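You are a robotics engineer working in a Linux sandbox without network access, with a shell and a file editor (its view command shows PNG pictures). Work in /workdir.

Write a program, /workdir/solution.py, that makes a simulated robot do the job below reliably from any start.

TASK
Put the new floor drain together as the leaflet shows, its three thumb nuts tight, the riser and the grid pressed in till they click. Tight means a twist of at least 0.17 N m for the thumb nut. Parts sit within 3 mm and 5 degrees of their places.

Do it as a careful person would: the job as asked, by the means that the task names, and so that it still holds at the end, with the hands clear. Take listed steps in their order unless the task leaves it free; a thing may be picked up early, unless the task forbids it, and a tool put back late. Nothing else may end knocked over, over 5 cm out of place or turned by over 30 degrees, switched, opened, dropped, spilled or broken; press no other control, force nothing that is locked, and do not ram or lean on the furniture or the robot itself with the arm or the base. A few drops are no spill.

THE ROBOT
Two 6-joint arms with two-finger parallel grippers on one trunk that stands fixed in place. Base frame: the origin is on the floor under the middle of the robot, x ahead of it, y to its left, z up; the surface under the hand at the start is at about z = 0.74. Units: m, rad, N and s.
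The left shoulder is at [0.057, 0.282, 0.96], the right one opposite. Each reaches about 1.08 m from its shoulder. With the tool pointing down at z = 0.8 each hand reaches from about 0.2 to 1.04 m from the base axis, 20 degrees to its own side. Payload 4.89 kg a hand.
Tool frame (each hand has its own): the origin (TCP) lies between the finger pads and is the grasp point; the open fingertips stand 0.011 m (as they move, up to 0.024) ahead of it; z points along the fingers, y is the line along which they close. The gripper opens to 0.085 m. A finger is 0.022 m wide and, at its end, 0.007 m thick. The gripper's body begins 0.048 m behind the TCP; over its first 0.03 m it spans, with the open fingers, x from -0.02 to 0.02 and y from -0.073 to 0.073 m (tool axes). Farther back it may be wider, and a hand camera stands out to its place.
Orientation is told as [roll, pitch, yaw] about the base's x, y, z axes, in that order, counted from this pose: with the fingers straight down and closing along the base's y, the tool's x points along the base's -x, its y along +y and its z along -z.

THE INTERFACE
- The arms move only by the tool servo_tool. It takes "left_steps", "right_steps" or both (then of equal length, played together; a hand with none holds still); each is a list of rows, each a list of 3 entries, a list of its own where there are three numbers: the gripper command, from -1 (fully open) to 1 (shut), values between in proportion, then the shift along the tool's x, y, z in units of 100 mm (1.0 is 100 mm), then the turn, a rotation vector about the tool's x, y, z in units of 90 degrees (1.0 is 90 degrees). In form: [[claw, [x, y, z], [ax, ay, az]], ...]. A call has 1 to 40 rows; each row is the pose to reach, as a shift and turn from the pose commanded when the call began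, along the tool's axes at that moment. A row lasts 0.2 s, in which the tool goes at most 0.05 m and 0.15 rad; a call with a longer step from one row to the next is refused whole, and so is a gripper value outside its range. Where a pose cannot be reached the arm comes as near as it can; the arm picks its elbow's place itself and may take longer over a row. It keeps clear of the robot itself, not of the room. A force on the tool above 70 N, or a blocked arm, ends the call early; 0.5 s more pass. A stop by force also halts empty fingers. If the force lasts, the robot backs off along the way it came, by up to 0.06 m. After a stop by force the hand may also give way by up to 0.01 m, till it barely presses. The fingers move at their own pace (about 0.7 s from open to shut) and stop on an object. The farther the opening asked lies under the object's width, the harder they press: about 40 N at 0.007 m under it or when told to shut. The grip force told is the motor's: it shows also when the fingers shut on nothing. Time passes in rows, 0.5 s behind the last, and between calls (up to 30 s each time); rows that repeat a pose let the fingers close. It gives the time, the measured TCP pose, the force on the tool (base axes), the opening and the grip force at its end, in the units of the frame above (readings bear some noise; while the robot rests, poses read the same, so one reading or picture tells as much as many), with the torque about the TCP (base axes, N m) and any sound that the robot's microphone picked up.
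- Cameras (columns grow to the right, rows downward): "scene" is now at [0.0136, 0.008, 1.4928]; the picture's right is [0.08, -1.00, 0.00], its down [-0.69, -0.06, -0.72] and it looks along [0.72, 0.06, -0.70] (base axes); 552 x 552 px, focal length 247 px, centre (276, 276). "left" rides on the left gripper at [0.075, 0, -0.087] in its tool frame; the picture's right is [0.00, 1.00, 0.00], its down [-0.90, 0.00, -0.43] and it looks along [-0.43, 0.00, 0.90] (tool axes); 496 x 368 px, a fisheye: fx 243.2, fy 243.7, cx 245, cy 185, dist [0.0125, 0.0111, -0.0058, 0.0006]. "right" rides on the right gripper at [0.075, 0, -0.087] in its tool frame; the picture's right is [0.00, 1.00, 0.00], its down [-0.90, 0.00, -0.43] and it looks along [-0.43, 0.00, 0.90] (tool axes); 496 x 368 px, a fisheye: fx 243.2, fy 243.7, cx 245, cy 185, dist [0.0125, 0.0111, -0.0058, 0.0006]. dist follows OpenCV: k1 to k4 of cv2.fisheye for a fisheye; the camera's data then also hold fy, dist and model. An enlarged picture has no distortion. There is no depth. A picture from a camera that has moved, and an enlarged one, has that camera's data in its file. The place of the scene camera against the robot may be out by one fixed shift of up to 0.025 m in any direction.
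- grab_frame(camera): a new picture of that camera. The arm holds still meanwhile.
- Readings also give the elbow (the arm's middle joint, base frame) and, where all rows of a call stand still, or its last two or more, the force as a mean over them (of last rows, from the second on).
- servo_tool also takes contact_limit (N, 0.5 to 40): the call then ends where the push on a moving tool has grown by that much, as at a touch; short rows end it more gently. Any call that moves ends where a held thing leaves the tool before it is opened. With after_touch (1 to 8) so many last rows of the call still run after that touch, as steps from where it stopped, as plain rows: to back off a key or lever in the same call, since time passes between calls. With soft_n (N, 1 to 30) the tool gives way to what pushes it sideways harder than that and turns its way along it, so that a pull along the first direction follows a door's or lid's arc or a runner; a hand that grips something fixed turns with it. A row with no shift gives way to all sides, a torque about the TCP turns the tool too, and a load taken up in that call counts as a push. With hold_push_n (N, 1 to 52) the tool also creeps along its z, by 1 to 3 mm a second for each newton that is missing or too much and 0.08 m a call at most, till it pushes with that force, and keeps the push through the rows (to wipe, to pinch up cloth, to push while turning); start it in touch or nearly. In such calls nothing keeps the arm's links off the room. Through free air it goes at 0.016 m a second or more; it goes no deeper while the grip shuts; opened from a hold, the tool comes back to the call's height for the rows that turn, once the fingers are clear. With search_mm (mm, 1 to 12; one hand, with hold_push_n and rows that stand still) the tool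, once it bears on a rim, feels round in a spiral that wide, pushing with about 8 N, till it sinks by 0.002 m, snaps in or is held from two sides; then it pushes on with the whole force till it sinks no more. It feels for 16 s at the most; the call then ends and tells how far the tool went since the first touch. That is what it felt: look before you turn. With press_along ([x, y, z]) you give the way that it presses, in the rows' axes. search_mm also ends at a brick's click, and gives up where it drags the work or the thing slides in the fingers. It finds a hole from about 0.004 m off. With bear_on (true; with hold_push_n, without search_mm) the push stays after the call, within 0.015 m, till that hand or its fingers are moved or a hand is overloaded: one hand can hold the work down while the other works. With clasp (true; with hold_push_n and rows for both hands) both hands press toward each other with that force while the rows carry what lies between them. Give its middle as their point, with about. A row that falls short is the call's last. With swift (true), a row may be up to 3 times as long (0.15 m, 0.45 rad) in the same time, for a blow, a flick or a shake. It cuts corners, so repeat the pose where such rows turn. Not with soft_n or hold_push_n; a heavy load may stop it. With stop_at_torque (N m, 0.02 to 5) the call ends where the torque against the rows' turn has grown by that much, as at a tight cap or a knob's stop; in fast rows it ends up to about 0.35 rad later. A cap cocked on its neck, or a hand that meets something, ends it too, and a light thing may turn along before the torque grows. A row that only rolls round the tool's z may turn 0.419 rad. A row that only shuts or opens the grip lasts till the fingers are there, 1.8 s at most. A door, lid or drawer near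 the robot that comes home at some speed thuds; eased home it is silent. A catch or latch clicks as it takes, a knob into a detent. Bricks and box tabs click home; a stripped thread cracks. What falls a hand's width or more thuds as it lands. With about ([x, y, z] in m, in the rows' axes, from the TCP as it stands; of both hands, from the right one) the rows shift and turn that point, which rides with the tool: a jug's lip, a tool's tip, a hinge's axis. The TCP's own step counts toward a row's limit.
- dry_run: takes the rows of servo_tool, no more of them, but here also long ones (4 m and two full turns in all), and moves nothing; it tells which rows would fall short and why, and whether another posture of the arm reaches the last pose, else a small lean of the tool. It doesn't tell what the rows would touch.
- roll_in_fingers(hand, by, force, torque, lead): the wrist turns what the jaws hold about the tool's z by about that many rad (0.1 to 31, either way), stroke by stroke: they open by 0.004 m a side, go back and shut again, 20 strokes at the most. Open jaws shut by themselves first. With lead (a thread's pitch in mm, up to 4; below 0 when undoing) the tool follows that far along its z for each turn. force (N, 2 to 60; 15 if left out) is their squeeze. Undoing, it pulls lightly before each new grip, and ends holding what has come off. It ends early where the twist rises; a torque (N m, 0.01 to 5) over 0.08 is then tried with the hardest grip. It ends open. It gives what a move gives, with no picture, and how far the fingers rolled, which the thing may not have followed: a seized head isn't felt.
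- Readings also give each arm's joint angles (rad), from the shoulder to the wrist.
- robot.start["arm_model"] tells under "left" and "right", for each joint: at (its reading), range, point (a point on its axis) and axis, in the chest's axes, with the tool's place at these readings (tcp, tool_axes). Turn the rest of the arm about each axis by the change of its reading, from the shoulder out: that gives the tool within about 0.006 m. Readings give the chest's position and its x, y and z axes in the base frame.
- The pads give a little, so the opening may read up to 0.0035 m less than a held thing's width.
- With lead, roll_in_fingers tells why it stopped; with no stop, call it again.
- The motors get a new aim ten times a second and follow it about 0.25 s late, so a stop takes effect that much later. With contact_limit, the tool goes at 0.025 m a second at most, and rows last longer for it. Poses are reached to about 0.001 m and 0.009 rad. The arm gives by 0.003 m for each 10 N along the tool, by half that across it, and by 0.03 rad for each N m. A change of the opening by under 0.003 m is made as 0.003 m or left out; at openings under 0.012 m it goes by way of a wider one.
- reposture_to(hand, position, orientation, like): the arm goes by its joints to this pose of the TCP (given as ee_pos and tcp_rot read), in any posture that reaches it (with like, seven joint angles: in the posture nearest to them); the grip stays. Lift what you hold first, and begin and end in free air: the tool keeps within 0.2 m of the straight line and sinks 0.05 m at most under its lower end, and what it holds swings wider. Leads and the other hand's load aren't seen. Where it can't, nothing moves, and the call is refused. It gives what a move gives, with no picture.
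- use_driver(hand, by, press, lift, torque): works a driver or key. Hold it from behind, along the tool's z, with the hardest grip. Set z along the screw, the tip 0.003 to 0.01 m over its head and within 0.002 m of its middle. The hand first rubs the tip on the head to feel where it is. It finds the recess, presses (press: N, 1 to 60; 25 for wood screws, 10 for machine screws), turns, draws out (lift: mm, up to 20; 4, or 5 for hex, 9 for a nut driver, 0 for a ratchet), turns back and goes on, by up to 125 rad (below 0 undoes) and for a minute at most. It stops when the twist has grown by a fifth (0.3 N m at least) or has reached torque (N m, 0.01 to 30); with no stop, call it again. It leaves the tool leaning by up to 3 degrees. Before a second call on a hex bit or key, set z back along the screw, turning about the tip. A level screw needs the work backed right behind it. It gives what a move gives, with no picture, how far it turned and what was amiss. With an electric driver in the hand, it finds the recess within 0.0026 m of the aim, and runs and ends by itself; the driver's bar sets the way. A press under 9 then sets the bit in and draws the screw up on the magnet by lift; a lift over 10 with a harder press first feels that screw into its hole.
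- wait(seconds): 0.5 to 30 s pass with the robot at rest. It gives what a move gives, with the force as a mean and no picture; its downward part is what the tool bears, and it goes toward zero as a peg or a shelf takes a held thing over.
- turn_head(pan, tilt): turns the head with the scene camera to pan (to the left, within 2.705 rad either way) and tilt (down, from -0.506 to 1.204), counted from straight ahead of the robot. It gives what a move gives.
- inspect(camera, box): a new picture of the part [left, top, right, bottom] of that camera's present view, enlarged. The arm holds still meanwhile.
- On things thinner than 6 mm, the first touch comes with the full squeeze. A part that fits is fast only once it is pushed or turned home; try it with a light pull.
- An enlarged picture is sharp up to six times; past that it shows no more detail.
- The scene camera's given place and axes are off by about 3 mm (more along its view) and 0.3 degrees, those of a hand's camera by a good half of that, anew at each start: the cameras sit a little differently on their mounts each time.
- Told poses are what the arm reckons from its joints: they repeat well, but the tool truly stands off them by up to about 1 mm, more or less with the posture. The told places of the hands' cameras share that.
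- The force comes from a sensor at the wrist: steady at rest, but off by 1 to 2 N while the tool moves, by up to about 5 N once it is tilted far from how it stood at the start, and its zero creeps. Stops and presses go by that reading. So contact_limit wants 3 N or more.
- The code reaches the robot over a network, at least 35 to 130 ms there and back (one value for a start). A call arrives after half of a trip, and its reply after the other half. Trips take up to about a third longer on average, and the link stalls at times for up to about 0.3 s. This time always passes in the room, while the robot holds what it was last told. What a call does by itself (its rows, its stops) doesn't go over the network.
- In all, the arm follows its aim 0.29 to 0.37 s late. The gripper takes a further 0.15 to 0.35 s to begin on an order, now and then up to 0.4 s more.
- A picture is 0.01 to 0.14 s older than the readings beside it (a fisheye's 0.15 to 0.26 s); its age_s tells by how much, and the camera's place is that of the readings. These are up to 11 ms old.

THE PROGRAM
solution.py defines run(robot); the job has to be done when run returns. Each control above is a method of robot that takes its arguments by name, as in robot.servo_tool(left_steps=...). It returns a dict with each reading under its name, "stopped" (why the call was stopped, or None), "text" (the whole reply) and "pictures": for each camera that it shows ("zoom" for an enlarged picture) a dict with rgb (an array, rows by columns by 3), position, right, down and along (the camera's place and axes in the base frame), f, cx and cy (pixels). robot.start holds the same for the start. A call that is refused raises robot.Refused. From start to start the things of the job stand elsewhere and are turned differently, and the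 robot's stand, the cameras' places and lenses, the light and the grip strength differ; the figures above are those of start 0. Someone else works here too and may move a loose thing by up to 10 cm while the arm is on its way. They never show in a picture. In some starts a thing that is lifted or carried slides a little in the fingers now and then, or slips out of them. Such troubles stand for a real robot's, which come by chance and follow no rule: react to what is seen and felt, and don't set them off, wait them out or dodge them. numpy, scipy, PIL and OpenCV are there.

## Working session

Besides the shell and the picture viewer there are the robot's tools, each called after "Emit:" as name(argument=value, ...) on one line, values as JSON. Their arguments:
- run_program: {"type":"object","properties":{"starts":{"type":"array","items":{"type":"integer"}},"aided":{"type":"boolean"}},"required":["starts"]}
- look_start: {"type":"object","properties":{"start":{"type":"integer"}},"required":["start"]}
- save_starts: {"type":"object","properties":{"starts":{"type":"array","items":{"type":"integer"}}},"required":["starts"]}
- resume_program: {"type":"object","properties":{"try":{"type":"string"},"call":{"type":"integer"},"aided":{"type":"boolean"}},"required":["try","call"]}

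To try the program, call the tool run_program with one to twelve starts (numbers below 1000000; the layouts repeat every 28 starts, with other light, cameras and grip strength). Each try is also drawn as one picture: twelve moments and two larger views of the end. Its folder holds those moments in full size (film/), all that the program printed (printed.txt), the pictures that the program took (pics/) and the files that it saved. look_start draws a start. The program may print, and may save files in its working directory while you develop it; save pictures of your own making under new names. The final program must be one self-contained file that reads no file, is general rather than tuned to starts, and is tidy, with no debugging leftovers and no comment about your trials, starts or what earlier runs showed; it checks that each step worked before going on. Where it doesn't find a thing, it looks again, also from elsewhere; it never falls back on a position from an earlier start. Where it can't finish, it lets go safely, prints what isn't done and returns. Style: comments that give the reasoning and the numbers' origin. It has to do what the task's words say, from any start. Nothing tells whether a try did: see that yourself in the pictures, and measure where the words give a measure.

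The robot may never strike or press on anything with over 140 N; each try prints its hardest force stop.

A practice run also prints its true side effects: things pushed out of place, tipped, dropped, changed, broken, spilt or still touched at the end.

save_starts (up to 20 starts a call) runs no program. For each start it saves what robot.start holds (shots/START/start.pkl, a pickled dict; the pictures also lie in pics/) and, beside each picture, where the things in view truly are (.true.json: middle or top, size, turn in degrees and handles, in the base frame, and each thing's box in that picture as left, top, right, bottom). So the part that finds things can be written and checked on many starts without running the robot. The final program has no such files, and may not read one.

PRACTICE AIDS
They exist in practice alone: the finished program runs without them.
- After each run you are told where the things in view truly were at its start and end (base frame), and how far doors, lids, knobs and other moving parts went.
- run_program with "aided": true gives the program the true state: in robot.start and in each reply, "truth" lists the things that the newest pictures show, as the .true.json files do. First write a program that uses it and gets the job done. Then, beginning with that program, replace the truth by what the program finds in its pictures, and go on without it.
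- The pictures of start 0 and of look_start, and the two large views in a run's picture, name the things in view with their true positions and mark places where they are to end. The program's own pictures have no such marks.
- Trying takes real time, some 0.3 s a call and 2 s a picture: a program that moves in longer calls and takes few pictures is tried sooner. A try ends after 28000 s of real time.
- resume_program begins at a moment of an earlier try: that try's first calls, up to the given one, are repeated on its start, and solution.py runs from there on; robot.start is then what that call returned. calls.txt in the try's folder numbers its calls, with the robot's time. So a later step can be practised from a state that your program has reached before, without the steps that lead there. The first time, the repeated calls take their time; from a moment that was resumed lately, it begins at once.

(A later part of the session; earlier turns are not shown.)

Emit:
run_program(starts=[140,141,142,143,144,145,146,147,148,149,150,151], aided=true)

```text
start 140: the program ran to its end; ended at 810 s after 398 calls; force stops 0; side effects: none; picture: runs/041_start140/film.png
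truly, at the start (base frame, m): drain pot middle [0.772, 0.075, 0.777], turned -168.0 degrees; trap cup middle [0.828, 0.248, 0.762], turned 159.0 degrees; flange seal middle [0.84, -0.139, 0.754], turned -82.0 degrees; clamp ring middle [0.698, 0.415, 0.756], turned -105.0 degrees; hair sieve middle [0.935, 0.151, 0.754], turned 8.0 degrees; thumb nut middle [0.957, 0.347, 0.748], turned 156.0 degrees; thumb nut middle [0.742, 0.253, 0.748], turned 103.0 degrees; thumb nut middle [0.603, 0.079, 0.748], turned 147.0 degrees; drain riser middle [0.684, -0.116, 0.782], turned 87.0 degrees; drain grid middle [0.696, -0.251, 0.748], turned 94.0 degrees; ring rest middle [0.698, 0.415, 0.746], turned -105.0 degrees; seal rest middle [0.84, -0.139, 0.746], turned -82.0 degrees
truly, at the end (base frame, m): drain pot middle [0.774, 0.072, 0.777], turned -168.0 degrees; trap cup middle [0.771, 0.083, 0.766], turned 145.0 degrees; flange seal middle [0.771, 0.082, 0.798], turned -57.0 degrees; clamp ring middle [0.772, 0.083, 0.805], turned -167.0 degrees; hair sieve middle [0.771, 0.084, 0.82], turned 6.0 degrees; thumb nut middle [0.833, 0.064, 0.817], turned -87.0 degrees; thumb nut middle [0.758, 0.146, 0.817], turned -143.0 degrees; thumb nut middle [0.725, 0.04, 0.817], turned -96.0 degrees; drain riser middle [0.772, 0.083, 0.8], turned 95.0 degrees; drain grid middle [0.772, 0.083, 0.846], turned 102.0 degrees; ring rest middle [0.698, 0.416, 0.746], turned -105.0 degrees
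728.0 The riser has clicked in.
803.4 The grid has clicked in.
810.2 The drain is put together.

start 141: the program ran to its end; ended at 873 s after 436 calls; force stops 0; side effects: none; picture: runs/041_start141/film.png
truly, at the start (base frame, m): drain pot middle [0.863, 0.062, 0.777], turned -90.0 degrees; trap cup middle [1.04, 0.004, 0.762], turned -44.0 degrees; flange seal middle [0.928, -0.163, 0.754], turned -97.0 degrees; clamp ring middle [0.902, 0.372, 0.756], turned -64.0 degrees; hair sieve middle [1.078, 0.265, 0.754], turned -14.0 degrees; thumb nut middle [0.942, 0.175, 0.748], turned -96.0 degrees; thumb nut middle [0.808, 0.199, 0.748], turned 2.0 degrees; thumb nut middle [0.722, 0.132, 0.748], turned -173.0 degrees; drain riser middle [0.759, -0.166, 0.782], turned 114.0 degrees; drain grid middle [0.86, -0.368, 0.748], turned 120.0 degrees
truly, at the end (base frame, m): drain pot middle [0.833, 0.047, 0.777], turned -97.0 degrees; trap cup middle [0.823, 0.048, 0.766], turned -16.0 degrees; clamp ring middle [0.822, 0.049, 0.805], turned -96.0 degrees; hair sieve middle [0.823, 0.049, 0.82], turned -46.0 degrees; thumb nut middle [0.847, -0.01, 0.817], turned 24.0 degrees; thumb nut middle [0.861, 0.1, 0.817], turned 110.0 degrees; thumb nut middle [0.759, 0.056, 0.817], turned -37.0 degrees; drain riser middle [0.822, 0.048, 0.8], turned 87.0 degrees; drain grid middle [0.822, 0.048, 0.846], turned 172.0 degrees; ring rest middle [0.902, 0.372, 0.746], turned -64.0 degrees
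753.4 The riser has clicked in.
866.0 The grid has clicked in.
873.0 The drain is put together.

start 142: the program ran to its end; ended at 835 s after 415 calls; force stops 0; side effects: none; picture: runs/041_start142/film.png
truly, at the start (base frame, m): drain pot middle [0.74, -0.019, 0.777], turned -102.0 degrees; trap cup middle [0.917, -0.099, 0.762], turned -80.0 degrees; flange seal middle [0.871, -0.232, 0.754], turned -77.0 degrees; clamp ring middle [0.71, 0.256, 0.756], turned -95.0 degrees; hair sieve middle [1.018, 0.203, 0.754], turned 79.0 degrees; thumb nut middle [0.629, 0.113, 0.748], turned 129.0 degrees; thumb nut middle [0.665, -0.169, 0.748], turned 80.0 degrees; thumb nut middle [0.835, 0.144, 0.748], turned -4.0 degrees; drain riser middle [0.677, -0.27, 0.782], turned -157.0 degrees; drain grid middle [0.68, -0.467, 0.748], turned -91.0 degrees; ring rest middle [0.71, 0.256, 0.746], turned -95.0 degrees; seal rest middle [0.871, -0.232, 0.746], turned -77.0 degrees
truly, at the end (base frame, m): drain pot middle [0.739, -0.022, 0.777], turned -109.0 degrees; trap cup middle [0.728, -0.019, 0.766], turned 30.0 degrees; clamp ring middle [0.728, -0.019, 0.805], turned -110.0 degrees; hair sieve middle [0.729, -0.019, 0.82], turned 88.0 degrees; thumb nut middle [0.668, 0.003, 0.817], turned -80.0 degrees; thumb nut middle [0.74, -0.081, 0.817], turned 74.0 degrees; thumb nut middle [0.777, 0.023, 0.817], turned 59.0 degrees; drain riser middle [0.728, -0.019, 0.8], turned -91.0 degrees; drain grid middle [0.728, -0.019, 0.846], turned -20.0 degrees; ring rest middle [0.71, 0.256, 0.746], turned -95.0 degrees
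644.3 The riser has clicked in.
827.1 The grid has clicked in.
834.7 The drain is put together.

start 143: the program ran to its end; ended at 731 s after 361 calls; force stops 0; side effects: none; picture: runs/041_start143/film.png
truly, at the start (base frame, m): drain pot middle [0.817, -0.049, 0.777], turned -84.0 degrees; trap cup middle [0.665, -0.041, 0.762], turned -137.0 degrees; flange seal middle [0.848, -0.21, 0.754], turned -90.0 degrees; clamp ring middle [0.736, 0.313, 0.756], turned -73.0 degrees; hair sieve middle [0.863, 0.103, 0.754], turned -1.0 degrees; thumb nut middle [0.638, 0.092, 0.748], turned 70.0 degrees; thumb nut middle [0.875, 0.222, 0.748], turned -177.0 degrees; thumb nut middle [0.689, -0.158, 0.748], turned 54.0 degrees; drain riser middle [0.692, -0.262, 0.782], turned -30.0 degrees; drain grid middle [0.857, -0.46, 0.748], turned 173.0 degrees; seal rest middle [0.848, -0.21, 0.746], turned -90.0 degrees; ring rest middle [0.736, 0.313, 0.746], turned -73.0 degrees
truly, at the end (base frame, m): drain pot middle [0.816, -0.054, 0.777], turned -89.0 degrees; trap cup middle [0.805, -0.054, 0.766], turned -162.0 degrees; clamp ring middle [0.805, -0.054, 0.805], turned -88.0 degrees; hair sieve middle [0.863, 0.103, 0.754], turned -1.0 degrees; thumb nut middle [0.836, 0.002, 0.821], turned 166.0 degrees; thumb nut middle [1.182, 0.36, 0.752], turned 31.0 degrees; thumb nut middle [0.741, -0.055, 0.821], turned 35.0 degrees; drain riser middle [0.692, -0.262, 0.782], turned -30.0 degrees; drain grid middle [0.857, -0.46, 0.748], turned 173.0 degrees; ring rest middle [0.736, 0.313, 0.746], turned -73.0 degrees; seal rest middle [0.848, -0.209, 0.746], turned -90.0 degrees
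730.6 Not done: start a thumb nut, tighten a thumb nut, tighten a thumb nut, tighten a thumb nut, fit the riser, press the riser in, fit the sieve, press the grid in.

start 144: the program ran to its end; ended at 753 s after 393 calls; force stops 0; side effects: none; picture: runs/041_start144/film.png
truly, at the start (base frame, m): drain pot middle [0.769, -0.06, 0.777], turned -90.0 degrees; trap cup middle [0.62, -0.099, 0.762], turned -9.0 degrees; flange seal middle [0.858, -0.304, 0.754], turned -63.0 degrees; clamp ring middle [0.838, 0.232, 0.756], turned -90.0 degrees; hair sieve middle [0.922, -0.061, 0.754], turned -101.0 degrees; thumb nut middle [0.685, 0.072, 0.748], turned 156.0 degrees; thumb nut middle [0.625, -0.167, 0.748], turned 101.0 degrees; thumb nut middle [0.646, 0.005, 0.748], turned -21.0 degrees; drain riser middle [0.679, -0.272, 0.782], turned -127.0 degrees; drain grid middle [0.672, -0.461, 0.748], turned 147.0 degrees; ring rest middle [0.838, 0.232, 0.746], turned -90.0 degrees; seal rest middle [0.858, -0.304, 0.746], turned -63.0 degrees
truly, at the end (base frame, m): drain pot middle [0.76, -0.06, 0.777], turned -100.0 degrees; trap cup middle [0.749, -0.059, 0.766], turned -49.0 degrees; flange seal middle [0.748, -0.059, 0.798], turned -62.0 degrees; clamp ring middle [0.748, -0.059, 0.805], turned -100.0 degrees; hair sieve middle [0.748, -0.059, 0.82], turned -111.0 degrees; thumb nut middle [0.79, -0.009, 0.817], turned -114.0 degrees; thumb nut middle [0.771, -0.119, 0.817], turned -146.0 degrees; thumb nut middle [0.685, -0.048, 0.817], turned 111.0 degrees; drain riser middle [0.749, -0.059, 0.8], turned -159.0 degrees; drain grid middle [0.749, -0.059, 0.846], turned 170.0 degrees; seal rest middle [0.858, -0.304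, 0.746], turned -63.0 degrees; ring rest middle [0.838, 0.232, 0.746], turned -90.0 degrees
679.3 The riser has clicked in.
746.3 The grid has clicked in.
752.7 The drain is put together.

start 145: the program ran to its end; ended at 760 s after 375 calls; force stops 0; side effects: none; picture: runs/041_start145/film.png
truly, at the start (base frame, m): drain pot middle [0.856, 0.016, 0.777], turned -99.0 degrees; trap cup middle [0.73, 0.193, 0.762], turned -118.0 degrees; flange seal middle [0.887, -0.174, 0.754], turned -98.0 degrees; clamp ring middle [0.741, 0.347, 0.756], turned -88.0 degrees; hair sieve middle [0.879, 0.306, 0.754], turned -4.0 degrees; thumb nut middle [0.613, 0.299, 0.748], turned -27.0 degrees; thumb nut middle [0.65, 0.202, 0.748], turned -32.0 degrees; thumb nut middle [0.689, -0.004, 0.748], turned 19.0 degrees; drain riser middle [0.697, -0.29, 0.782], turned 85.0 degrees; drain grid middle [0.678, -0.137, 0.748], turned 81.0 degrees; ring rest middle [0.741, 0.347, 0.746], turned -88.0 degrees
truly, at the end (base frame, m): drain pot middle [0.844, 0.015, 0.777], turned -106.0 degrees; trap cup middle [0.833, 0.018, 0.766], turned -125.0 degrees; flange seal middle [0.833, 0.018, 0.798], turned -123.0 degrees; clamp ring middle [0.833, 0.019, 0.805], turned -107.0 degrees; hair sieve middle [0.833, 0.019, 0.82], turned -19.0 degrees; thumb nut middle [0.879, 0.063, 0.817], turned 59.0 degrees; thumb nut middle [0.849, -0.044, 0.817], turned -78.0 degrees; thumb nut middle [0.772, 0.036, 0.817], turned 178.0 degrees; drain riser middle [0.833, 0.019, 0.8], turned 69.0 degrees; drain grid middle [0.833, 0.019, 0.846], turned 73.0 degrees; ring rest middle [0.741, 0.347, 0.746], turned -88.0 degrees
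672.1 The riser has clicked in.
751.6 The grid has clicked in.
759.6 The drain is put together.

start 146: the program ran to its end; ended at 823 s after 399 calls; force stops 0; side effects: none; picture: runs/041_start146/film.png
truly, at the start (base frame, m): drain pot middle [0.793, 0.091, 0.777], turned 86.0 degrees; trap cup middle [0.701, 0.256, 0.762], turned -44.0 degrees; flange seal middle [0.884, -0.123, 0.754], turned -71.0 degrees; clamp ring middle [0.706, 0.4, 0.756], turned -94.0 degrees; hair sieve middle [0.915, 0.267, 0.754], turned 57.0 degrees; thumb nut middle [0.827, 0.291, 0.748], turned -12.0 degrees; thumb nut middle [0.954, 0.174, 0.748], turned -142.0 degrees; thumb nut middle [0.609, 0.145, 0.748], turned -156.0 degrees; drain riser middle [0.698, -0.15, 0.782], turned 21.0 degrees; drain grid middle [0.695, -0.304, 0.748], turned 159.0 degrees; ring rest middle [0.706, 0.4, 0.746], turned -94.0 degrees; seal rest middle [0.884, -0.123, 0.746], turned -71.0 degrees
truly, at the end (base frame, m): drain pot middle [0.785, 0.094, 0.777], turned 84.0 degrees; trap cup middle [0.796, 0.092, 0.766], turned -49.0 degrees; clamp ring middle [0.797, 0.093, 0.805], turned -156.0 degrees; hair sieve middle [0.797, 0.092, 0.82], turned 41.0 degrees; thumb nut middle [0.77, 0.151, 0.817], turned 172.0 degrees; thumb nut middle [0.86, 0.086, 0.817], turned -165.0 degrees; thumb nut middle [0.759, 0.041, 0.817], turned -60.0 degrees; drain riser middle [0.796, 0.093, 0.8], turned 36.0 degrees; drain grid middle [0.796, 0.093, 0.846], turned 175.0 degrees; ring rest middle [0.706, 0.4, 0.746], turned -94.0 degrees
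736.0 The riser has clicked in.
815.1 The grid has clicked in.
822.7 The drain is put together.

start 147: the program ran to its end; ended at 852 s after 433 calls; force stops 0; side effects: none; picture: runs/041_start147/film.png
truly, at the start (base frame, m): drain pot middle [0.833, -0.098, 0.777], turned -84.0 degrees; trap cup middle [0.674, -0.035, 0.762], turned 23.0 degrees; flange seal middle [0.874, -0.272, 0.754], turned -98.0 degrees; clamp ring middle [0.738, 0.269, 0.756], turned -88.0 degrees; hair sieve middle [0.934, 0.13, 0.754], turned 76.0 degrees; thumb nut middle [0.674, -0.24, 0.748], turned 48.0 degrees; thumb nut middle [0.723, 0.056, 0.748], turned -39.0 degrees; drain riser middle [0.965, -0.429, 0.782], turned 137.0 degrees; drain grid middle [0.747, -0.479, 0.748], turned -14.0 degrees; ring rest middle [0.738, 0.269, 0.746], turned -88.0 degrees
truly, at the end (base frame, m): drain pot middle [0.799, -0.082, 0.777], turned -109.0 degrees; trap cup middle [0.789, -0.078, 0.766], turned 55.0 degrees; clamp ring middle [0.789, -0.078, 0.805], turned -108.0 degrees; hair sieve middle [0.789, -0.077, 0.82], turned 67.0 degrees; thumb nut middle [0.801, -0.141, 0.817], turned 176.0 degrees; thumb nut middle [0.837, -0.036, 0.817], turned 16.0 degrees; thumb nut middle [0.728, -0.058, 0.817], turned -60.0 degrees; drain riser middle [0.789, -0.078, 0.8], turned -112.0 degrees; drain grid middle [0.789, -0.078, 0.846], turned -19.0 degrees; ring rest middle [0.738, 0.269, 0.746], turned -88.0 degrees; seal rest middle [0.874, -0.271, 0.746], turned -98.0 degrees
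671.0 The riser has clicked in.
845.1 The grid has clicked in.
851.6 The drain is put together.

start 148: the program ran to its end; ended at 906 s after 460 calls; force stops 0; side effects: none; picture: runs/041_start148/film.png
truly, at the start (base frame, m): drain pot middle [0.81, -0.091, 0.777], turned -90.0 degrees; trap cup middle [1.042, 0.132, 0.762], turned -101.0 degrees; flange seal middle [0.903, -0.307, 0.754], turned -87.0 degrees; clamp ring middle [0.776, 0.218, 0.756], turned -58.0 degrees; hair sieve middle [0.982, -0.055, 0.754], turned -32.0 degrees; thumb nut middle [0.672, -0.148, 0.748], turned -163.0 degrees; thumb nut middle [0.882, 0.031, 0.748], turned 149.0 degrees; thumb nut middle [0.798, 0.051, 0.748], turned -6.0 degrees; drain riser middle [0.747, -0.284, 0.782], turned -10.0 degrees; drain grid middle [0.802, -0.45, 0.748], turned -33.0 degrees; ring rest middle [0.776, 0.218, 0.746], turned -58.0 degrees
truly, at the end (base frame, m): drain pot middle [0.808, -0.089, 0.777], turned -93.0 degrees; trap cup middle [0.797, -0.089, 0.766], turned -145.0 degrees; clamp ring middle [0.796, -0.088, 0.805], turned 27.0 degrees; hair sieve middle [0.797, -0.088, 0.82], turned -106.0 degrees; thumb nut middle [0.732, -0.085, 0.817], turned -19.0 degrees; thumb nut middle [0.825, -0.146, 0.817], turned 126.0 degrees; thumb nut middle [0.832, -0.035, 0.817], turned 88.0 degrees; drain riser middle [0.796, -0.088, 0.8], turned -34.0 degrees; drain grid middle [0.796, -0.088, 0.846], turned -4.0 degrees; ring rest middle [0.776, 0.218, 0.746], turned -58.0 degrees; seal rest middle [0.9, -0.305, 0.746], turned -85.0 degrees
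718.9 The riser has clicked in.
900.1 The grid has clicked in.
906.4 The drain is put together.

start 149: the program ran to its end; ended at 774 s after 395 calls; force stops 0; side effects: none; picture: runs/041_start149/film.png
truly, at the start (base frame, m): drain pot middle [0.764, 0.026, 0.777], turned -175.0 degrees; trap cup middle [0.914, 0.086, 0.762], turned 9.0 degrees; flange seal middle [0.858, -0.255, 0.754], turned -110.0 degrees; clamp ring middle [0.674, 0.28, 0.756], turned -82.0 degrees; hair sieve middle [0.945, 0.234, 0.754], turned -63.0 degrees; thumb nut middle [0.639, 0.127, 0.748], turned 162.0 degrees; thumb nut middle [0.651, -0.118, 0.748], turned 101.0 degrees; thumb nut middle [0.708, -0.121, 0.748], turned 8.0 degrees; drain riser middle [0.702, -0.212, 0.782], turned -1.0 degrees; drain grid middle [0.75, -0.474, 0.748], turned 67.0 degrees; ring rest middle [0.674, 0.28, 0.746], turned -82.0 degrees; seal rest middle [0.858, -0.255, 0.746], turned -110.0 degrees
truly, at the end (base frame, m): drain pot middle [0.767, 0.026, 0.777], turned -180.0 degrees; trap cup middle [0.767, 0.038, 0.766], turned 20.0 degrees; flange seal middle [0.766, 0.037, 0.798], turned -91.0 degrees; clamp ring middle [0.767, 0.037, 0.805], turned -60.0 degrees; hair sieve middle [0.767, 0.037, 0.82], turned -83.0 degrees; thumb nut middle [0.767, 0.101, 0.817], turned -27.0 degrees; thumb nut middle [0.822, 0.005, 0.817], turned 66.0 degrees; thumb nut middle [0.711, 0.005, 0.817], turned 63.0 degrees; drain riser middle [0.767, 0.037, 0.8], turned 8.0 degrees; drain grid middle [0.767, 0.037, 0.846], turned 90.0 degrees; ring rest middle [0.674, 0.28, 0.746], turned -82.0 degrees; seal rest middle [0.859, -0.256, 0.746], turned -110.0 degrees
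687.9 The riser has clicked in.
766.4 The grid has clicked in.
773.5 The drain is put together.

start 150: the program ran to its end; ended at 799 s after 390 calls; force stops 0; side effects: none; picture: runs/041_start150/film.png
truly, at the start (base frame, m): drain pot middle [0.864, 0.024, 0.777], turned -106.0 degrees; trap cup middle [1.025, 0.047, 0.762], turned -126.0 degrees; flange seal middle [0.926, -0.192, 0.754], turned -70.0 degrees; clamp ring middle [0.833, 0.353, 0.756], turned -111.0 degrees; hair sieve middle [0.803, 0.186, 0.754], turned -167.0 degrees; thumb nut middle [0.691, 0.194, 0.748], turned -78.0 degrees; thumb nut middle [0.721, -0.005, 0.748], turned 46.0 degrees; thumb nut middle [0.785, -0.209, 0.748], turned 95.0 degrees; drain riser middle [0.958, -0.412, 0.782], turned -131.0 degrees; drain grid middle [0.773, -0.363, 0.748], turned 18.0 degrees; ring rest middle [0.833, 0.353, 0.746], turned -111.0 degrees
truly, at the end (base frame, m): drain pot middle [0.841, 0.026, 0.777], turned -115.0 degrees; trap cup middle [0.831, 0.031, 0.766], turned -125.0 degrees; flange seal middle [0.831, 0.03, 0.798], turned -105.0 degrees; clamp ring middle [0.831, 0.03, 0.805], turned -115.0 degrees; hair sieve middle [0.831, 0.03, 0.82], turned 180.0 degrees; thumb nut middle [0.883, 0.067, 0.817], turned 14.0 degrees; thumb nut middle [0.773, 0.058, 0.817], turned 165.0 degrees; thumb nut middle [0.836, -0.033, 0.817], turned -136.0 degrees; drain riser middle [0.831, 0.03, 0.8], turned -146.0 degrees; drain grid middle [0.831, 0.03, 0.846], turned 62.0 degrees; ring rest middle [0.833, 0.353, 0.746], turned -111.0 degrees
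710.6 The riser has clicked in.
791.4 The grid has clicked in.
799.1 The drain is put together.

start 151: the program ran to its end; ended at 760 s after 382 calls; force stops 0; side effects: none; picture: runs/041_start151/film.png
truly, at the start (base frame, m): drain pot middle [0.745, 0.033, 0.777], turned -92.0 degrees; trap cup middle [0.713, 0.156, 0.762], turned -92.0 degrees; flange seal middle [0.89, -0.156, 0.754], turned -128.0 degrees; clamp ring middle [0.764, 0.299, 0.756], turned -100.0 degrees; hair sieve middle [0.927, 0.122, 0.754], turned 60.0 degrees; thumb nut middle [0.608, -0.113, 0.748], turned -174.0 degrees; thumb nut middle [0.62, -0.019, 0.748], turned 90.0 degrees; thumb nut middle [0.717, -0.16, 0.748], turned -134.0 degrees; drain riser middle [0.691, -0.29, 0.782], turned 7.0 degrees; drain grid middle [0.856, -0.405, 0.748], turned 65.0 degrees; ring rest middle [0.764, 0.299, 0.746], turned -100.0 degrees
truly, at the end (base frame, m): drain pot middle [0.743, 0.033, 0.777], turned -105.0 degrees; trap cup middle [0.732, 0.036, 0.766], turned -53.0 degrees; clamp ring middle [0.732, 0.036, 0.805], turned -106.0 degrees; hair sieve middle [0.732, 0.036, 0.82], turned 70.0 degrees; thumb nut middle [0.777, 0.081, 0.817], turned -87.0 degrees; thumb nut middle [0.67, 0.053, 0.817], turned -176.0 degrees; thumb nut middle [0.748, -0.026, 0.817], turned 2.0 degrees; drain riser middle [0.732, 0.036, 0.8], turned 91.0 degrees; drain grid middle [0.732, 0.036, 0.846], turned 74.0 degrees; ring rest middle [0.764, 0.299, 0.746], turned -100.0 degrees
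612.2 The riser has clicked in.
753.0 The grid has clicked in.
759.7 The drain is put together.
```

```bash
cd /workdir; for s in 140 141 142 144 145 146 147 148 149 150 151; do echo "== $s"; grep -h "Looking afresh\|set_down" runs/041_start$s/log.txt | grep "^##" | cut -c1-100; done; echo; ./sm 041_start143 | head -40
```

```text
== 140
## 73.9 Looking afresh: the fingers missed the trap cup.
## 228.2 Looking afresh: the clamp ring slipped out of the fingers.
== 141
## 92.5 >> 46 set_down right
## 320.9 Looking afresh: the fingers missed the thumb nut.
## 763.4 >> 376 set_down left
== 142
## 65.4 >> 33 set_down right
## 657.9 >> 321 set_down left
## 692.9 Looking afresh: the sieve slipped out of the fingers.
== 144
## 170.8 Looking afresh: the pot has moved, and may have turned.
## 170.8 >> 102 set_down left
== 145
## 252.4 >> 136 set_down left
== 146
## 213.0 Looking afresh: the fingers missed the thumb nut.
## 373.3 >> 196 set_down left
== 147
## 318.5 >> 181 set_down right
## 685.2 Looking afresh: the fingers missed the sieve.
## 743.8 >> 373 set_down left
== 148
## 70.3 >> 34 set_down left
## 152.7 Looking afresh: the seal slipped out of the fingers.
## 375.8 >> 203 set_down left
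## 730.0 >> 360 set_down right
## 835.1 Looking afresh: the grid slipped out of the fingers.
== 149
## 72.2 >> 34 set_down left
## 251.7 >> 143 set_down right
== 150
## 91.7 >> 45 set_down left
== 151
## 625.6 Looking afresh: the sieve slipped out of the fingers.


57 outlet 7 -84.0  plan r0 0.0/0.0
98 d51 cup q=0.82 [0.805,-0.051,0.766] tilt=0.0 err [-0.5 -0.2 0.9] tilt 0  plan r0 0.0/0.0
136 d74 seal q=0.88 [0.805,-0.050,0.798] tilt=0.0 err [-0.6 0.1 0. ] tilt 0  plan l0 0.0/0.0
183 d101 ring q=0.88 [0.805,-0.050,0.804] tilt=0.0 err [-0.3 -0.3 -0.7] tilt 0  plan r0 0.0/0.0  plan l0 0.0/0.0
285 d155 nut q=0.43 [0.886,0.086,0.755] tilt=52.1 err [144.1 143.8 -66. ] tilt 0
309 d162 nut q=0.34 [0.889,0.095,0.757] tilt=60.2 err [147.7 152.1 -63.1] tilt 0
309 LA: the nut is not where it was last seen.
347 d179 nut q=0.74 [1.1836,0.361,0.752] tilt=91.7 err [1.6 1. 0.3] tilt 90  plan l0 0.0/0.0
404 LA: there is no way to take hold of the nut.
435 d224 nut q=0.76 [1.1834,0.360,0.752] tilt=92.8 err [1.4 0.9 0.4] tilt 90
435 LA: there is no way to take hold of the nut.
469 d241 nut q=0.75 [1.1832,0.360,0.752] tilt=93.5 err [1.2 0.8 0.5] tilt 90
469 LA: there is no way to take hold of the nut.
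505 d258 nut q=0.69 [1.1832,0.361,0.752] tilt=90.0 err [1.2 1.1 0. ] tilt 90
505 LA: there is no way to take hold of the nut.
538 d275 nut q=0.67 [1.1834,0.361,0.752] tilt=90.0 err [1.4 1. 0. ] tilt 90
538 LA: there is no way to take hold of the nut.
579 d292 nut q=0.78 [1.1836,0.360,0.752] tilt=93.3 err [1.6 0.9 0.5] tilt 90
579 LA: there is no way to take hold of the nut.
612 d309 nut q=0.69 [1.1839,0.361,0.752] tilt=90.0 err [1.9 1. 0. ] tilt 90
612 LA: there is no way to take hold of the nut.
646 d326 nut q=0.75 [1.1833,0.360,0.752] tilt=93.4 err [1.3 0.7 0.5] tilt 90
646 LA: there is no way to take hold of the nut.
689 d343 nut q=0.77 [1.1838,0.361,0.752] tilt=93.1 err [1.8 1.1 0.4] tilt 90
689 LA: there is no way to take hold of the nut.
723 d360 nut q=0.79 [1.1843,0.361,0.752] tilt=92.9 err [2.3 1.2 0.4] tilt 90
723 LA: there is no way to take hold of the nut.
730 Not done
```

View /workdir/runs/041_start143/film.png

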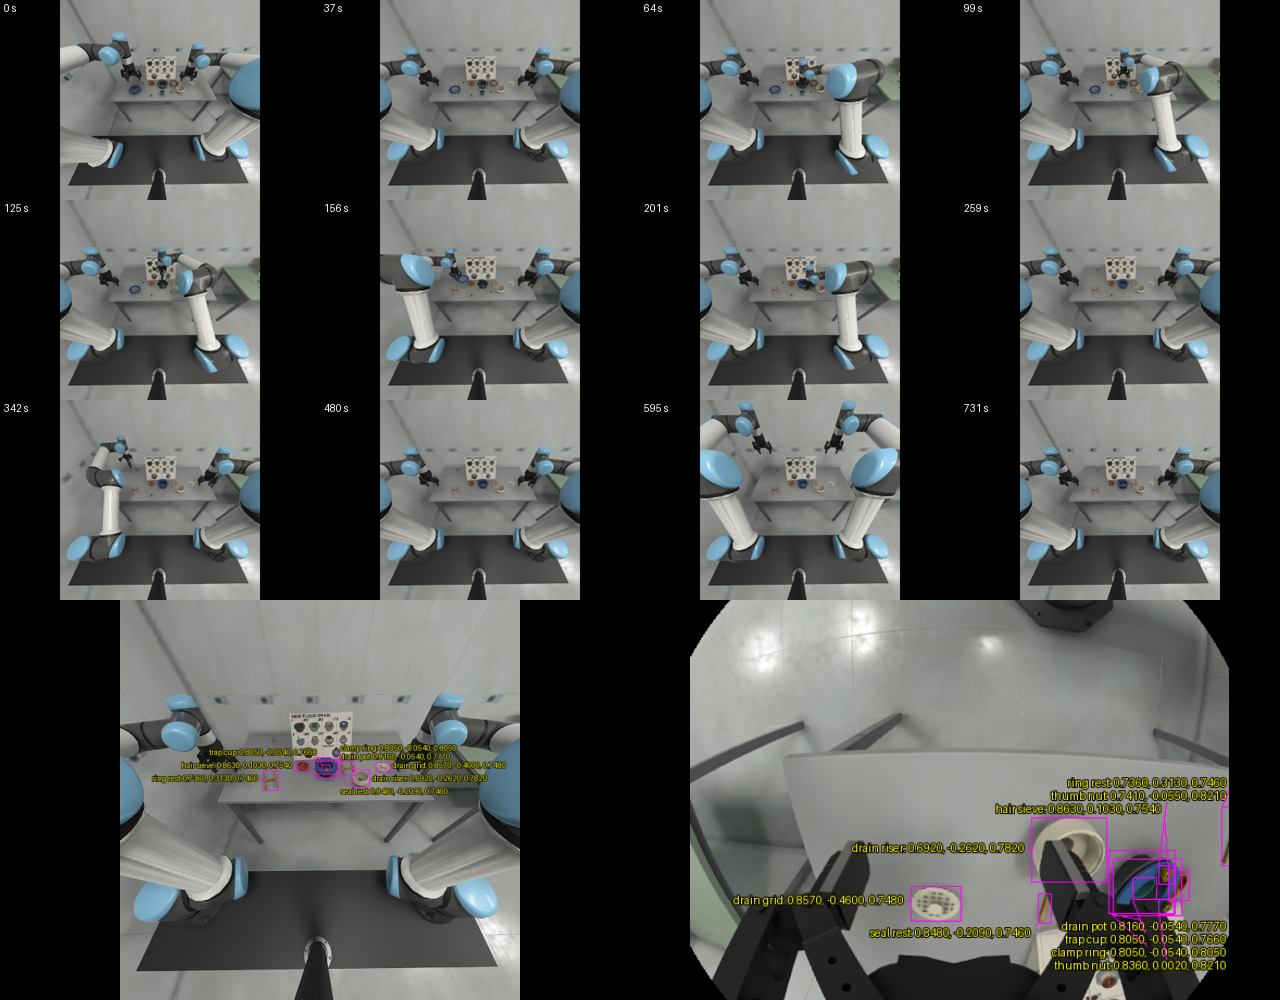

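```bash
cd /workdir; awk '/## 2[0-9][0-9]\.[0-9] >> [0-9]* start_nut/{c++} c>=1' runs/041_start143/log.txt | grep -v "inspect\|grab_fr" | sed -e 's/stopped in row \([0-9]*\) ([a-z ]*): //; s/the force on the tool changed[^H]*/touch /; s/  */ /g' | cut -c1-230 | head -50
```

```text
## 235.2 >> 126 start_nut
## 235.2 >> 126 pick thumb nut
 plan left 0 slant 0.00 lean 0.00 twist 1.92
127 t=239.3 r travel<park<engage p=[0.548, -0.4184, 0.9993] r=[0.0, -0.0, -0.0] F=[0.3, 0.4, 0.6] Mz=0.01 w=0.0852 g=0.0 
128 t=243.1 l travel<pick<bring p=[0.8725, 0.2126, 0.8685] r=[-0.0, 0.0, 1.84] F=[-0.1, -0.1, -0.1] Mz=0.01 w=0.0852 g=0.1 
 fit thumb nut q=0.94 p=[0.8754, 0.222, 0.74] moved(tool)=[-8.1 -5. 0. ] tilt=0.0 err [ 0.4 -0. 0.5] tilt 0 yaw -177.0
130 t=245.2 l grasp<pick<bring p=[0.8758, 0.2225, 0.7989] r=[0.0, -0.0, 1.82] F=[-0.2, -0.2, 0.1] Mz=0.01 w=0.0404 g=0.1 
131 t=247.2 l grasp<pick<bring p=[0.8749, 0.2215, 0.7692] r=[0.0, -0.0, 1.84] F=[0.0, 0.1, 0.0] Mz=0.01 w=0.04 g=0.0 {'contact_limit': 5} 
132 t=248.8 l set_fingers<grasp<pick p=[0.875, 0.2215, 0.7693] r=[0.0, -0.0, 1.84] F=[-0.2, -0.2, -0.1] Mz=0.01 w=0.0232 g=43.3 
 fit thumb nut q=0.73 p=[0.8746, 0.2224, 0.74] moved(tool)=[-0.5 0.1 0. ] tilt=0.2 err [-0.3 0.3 -0.5] tilt 0 yaw -178.0
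134 t=250.4 l carry<_dropcarry<line_up p=[0.8751, 0.2215, 0.7888] r=[0.0, -0.0, 1.84] F=[-0.5, -0.4, -1.3] Mz=0.0 w=0.0232 g=43.5 
135 t=251.6 l carry<_dropcarry<line_up p=[0.8645, 0.1743, 0.7893] r=[-0.0, 0.0, 1.94] F=[-0.2, 0.2, -0.5] Mz=0.0 w=0.0232 g=43.7 
136 t=252.9 l carry<_dropcarry<line_up p=[0.8657, 0.1751, 0.875] r=[0.0, 0.0, 1.94] F=[-0.7, -0.4, -0.6] Mz=0.0 w=0.0 g=32.8 STOP the held thing left the tool; the commanded pose is now the measured one HEARD thud
## 252.9 Looking afresh: the thumb nut slipped out of the fingers.
## 252.9 >> 136 free_hands
137 t=254.3 l set_fingers<free_hands<_run_code p=[0.8656, 0.1751, 0.8748] r=[0.0, 0.0, 1.94] F=[-0.4, -0.3, -0.5] Mz=0.0 w=0.01 g=0.2 
138 t=255.5 l travel<park<free_hands p=[0.8656, 0.175, 0.9233] r=[0.0, 0.0, 1.94] F=[-0.7, 0.0, -0.5] Mz=0.0 w=0.01 g=0.1 
139 t=259.2 l travel<park<free_hands p=[0.5502, 0.4203, 0.9999] r=[-0.0, 0.0, 0.0] F=[0.1, -0.3, -0.2] Mz=0.0 w=0.0852 g=0.1 
## 259.2 >> 139 survey
140 t=262.0 l travel<survey<work p=[0.7593, 0.1394, 1.1804] r=[0.0, 0.0, 0.0] F=[-0.3, 0.0, -0.4] Mz=0.0 w=0.0852 g=0.1 
141 t=264.9 r travel<survey<work p=[0.7609, -0.1398, 1.18] r=[0.0, 0.0, -0.0] F=[0.4, -0.3, 0.2] Mz=0.01 w=0.0852 g=0.1 
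143 t=266.4 l survey<work<_run_code p=[0.78, 0.1399, 1.1799] r=[0.0, -0.22, 0.0] F=[-0.3, 0.5, -0.3] Mz=-0.03 w=0.0852 g=0.1 
146 t=268.0 r survey<work<_run_code p=[0.7799, -0.1403, 1.1799] r=[-0.0, -0.22, 0.0] F=[-0.1, 0.0, 0.2] Mz=0.02 w=0.0852 g=0.1 
pot [0.805, -0.054, 0.74] [('thumb nut', [0.64, 0.093, 0.74]), ('thumb nut', [0.866, 0.175, 0.846]), ('riser', [0.695, -0.261, 0.74]), ('sieve', [0.864, 0.101, 0.74]), ('grid', [0.86, -0.456, 0.74])] [0.94, -0.03, 0.74]
148 t=271.6 r travel<park<engage p=[0.5499, -0.4202, 0.9995] r=[0.0, -0.0, 0.0] F=[-0.2, -0.5, 0.1] Mz=0.01 w=0.0852 g=0.2 
149 t=275.2 l travel<hover<locate p=[0.8661, 0.1549, 0.963] r=[-0.0, 0.0, 1.56] F=[-0.2, -0.1, -0.2] Mz=-0.01 w=0.0852 g=0.1 
151 t=280.5 l travel<hover<locate p=[0.8704, 0.1887, 0.9633] r=[-0.0, 0.0, -1.29] F=[-0.2, 0.3, -0.5] Mz=0.0 w=0.0852 g=0.0 
152 t=282.2 l travel<hover<locate p=[0.8701, 0.195, 0.9633] r=[-0.0, 0.0, -1.84] F=[-0.3, -0.4, -0.4] Mz=0.01 w=0.0852 g=0.1 
154 t=285.9 l travel<hover<locate p=[0.8456, 0.1777, 0.9627] r=[0.0, -0.0, -0.13] F=[0.0, 0.5, -0.1] Mz=0.0 w=0.0852 g=0.0 
## 285.9 discern 155 thumb nut q=0.43 mid=[0.8861, 0.0868, 0.755] tilt=52.1 err [144.1 143.8 -66. ] tilt 0 yaw 37.0 cpu=8.7
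156 t=298.2 l travel<hover<locate p=[0.8663, 0.071, 0.9631] r=[0.0, -0.0, 1.47] F=[-0.7, 0.5, -0.5] Mz=0.0 w=0.0852 g=0.1 
158 t=303.5 l travel<hover<locate p=[0.8796, 0.1026, 0.9629] r=[-0.01, -0.0, -1.39] F=[-0.3, -0.1, -0.5] Mz=0.0 w=0.0852 g=0.1 
159 t=305.3 l travel<hover<locate p=[0.8812, 0.1081, 0.9629] r=[0.0, 0.0, -1.93] F=[-0.2, -0.4, -0.3] Mz=0.0 w=0.0852 g=0.0 
161 t=309.0 l travel<hover<locate p=[0.8666, 0.091, 0.9634] r=[0.0, 0.0, -0.23] F=[-0.5, 0.2, -0.4] Mz=0.01 w=0.0852 g=0.0 
## 309.0 discern 162 thumb nut q=0.34 mid=[0.8897, 0.0951, 0.7579] tilt=60.2 err [147.7 152.1 -63.1] tilt 0 yaw 37.0 cpu=9.0
## 309.0 >> 162 make_room thumb nut
## 309.0 Looking afresh: the thumb nut is not where it was last seen.
## 309.0 >> 162 free_hands
163 t=321.3 l travel<park<free_hands p=[0.5491, 0.4198, 0.9979] r=[-0.0, 0.0, 0.0] F=[-0.1, 0.0, -0.6] Mz=0.0 w=0.0852 g=0.0 
## 321.3 >> 163 survey
164 t=323.6 l travel<survey<work p=[0.7605, 0.3003, 1.1805] r=[-0.0, 0.0, 0.0] F=[-0.7, 0.4, -0.6] Mz=-0.01 w=0.0852 g=0.1 
165 t=326.0 r travel<survey<work p=[0.7598, -0.2993, 1.1788] r=[-0.0, 0.0, 0.0] F=[0.0, 0.0, 0.6] Mz=0.01 w=0.0852 g=0.1 
167 t=327.5 l survey<work<_run_code p=[0.7797, 0.3, 1.1799] r=[0.0, -0.22, 0.0] F=[-0.8, 0.6, -0.7] Mz=-0.04 w=0.0852 g=0.1 
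170 t=329.1 r survey<work<_run_code p=[0.7806, -0.3001, 1.1809] r=[-0.0, -0.22, 0.0] F=[-0.2, 0.1, 0.3] Mz=0.02 w=0.0852 g=0.0 
pot [0.805, -0.054, 0.74] [('thumb nut', [0.64, 0.093, 0.74]), ('riser', [0.695, -0.261, 0.74]), ('sieve', [0.864, 0.101, 0.74]), ('grid', [0.86, -0.456, 0.74]), ('thumb nut', [1.177, 0.363, 0.74])] [0.94, -0.03, 0.74]
172 t=332.9 r travel<park<engage p=[0.5495, -0.4201, 0.9987] r=[0.0, -0.0, 0.0] F=[0.6, 0.0, 0.5] Mz=0.0 w=0.0852 g=0.2 
173 t=336.9 l travel<hover<locate p=[0.9346, 0.3313, 0.9636] r=[0.0, -0.0, 1.77] F=[-0.1, 0.3, 0.1] Mz=0.01 w=0.0852 g=0.0 
175 t=342.1 l travel<hover<locate p=[0.9358, 0.3566, 0.9629] r=[-0.0, -0.0, -1.09] F=[-0.1, -0.1, -0.3] Mz=0.0 w=0.0852 g=0.1 
176 t=343.9 l travel<hover<locate p=[0.9357, 0.3623, 0.9629] r=[0.0, 0.0, -1.63] F=[-0.2, 0.5, -0.5] Mz=0.0 w=0.0852 g=0.1 
178 t=347.6 l travel<hover<locate p=[0.9353, 0.3463, 0.9633] r=[0.0, 0.0, 0.07] F=[-0.7, 0.5, -0.4] Mz=0.01 w=0.0852 g=0.0 
```

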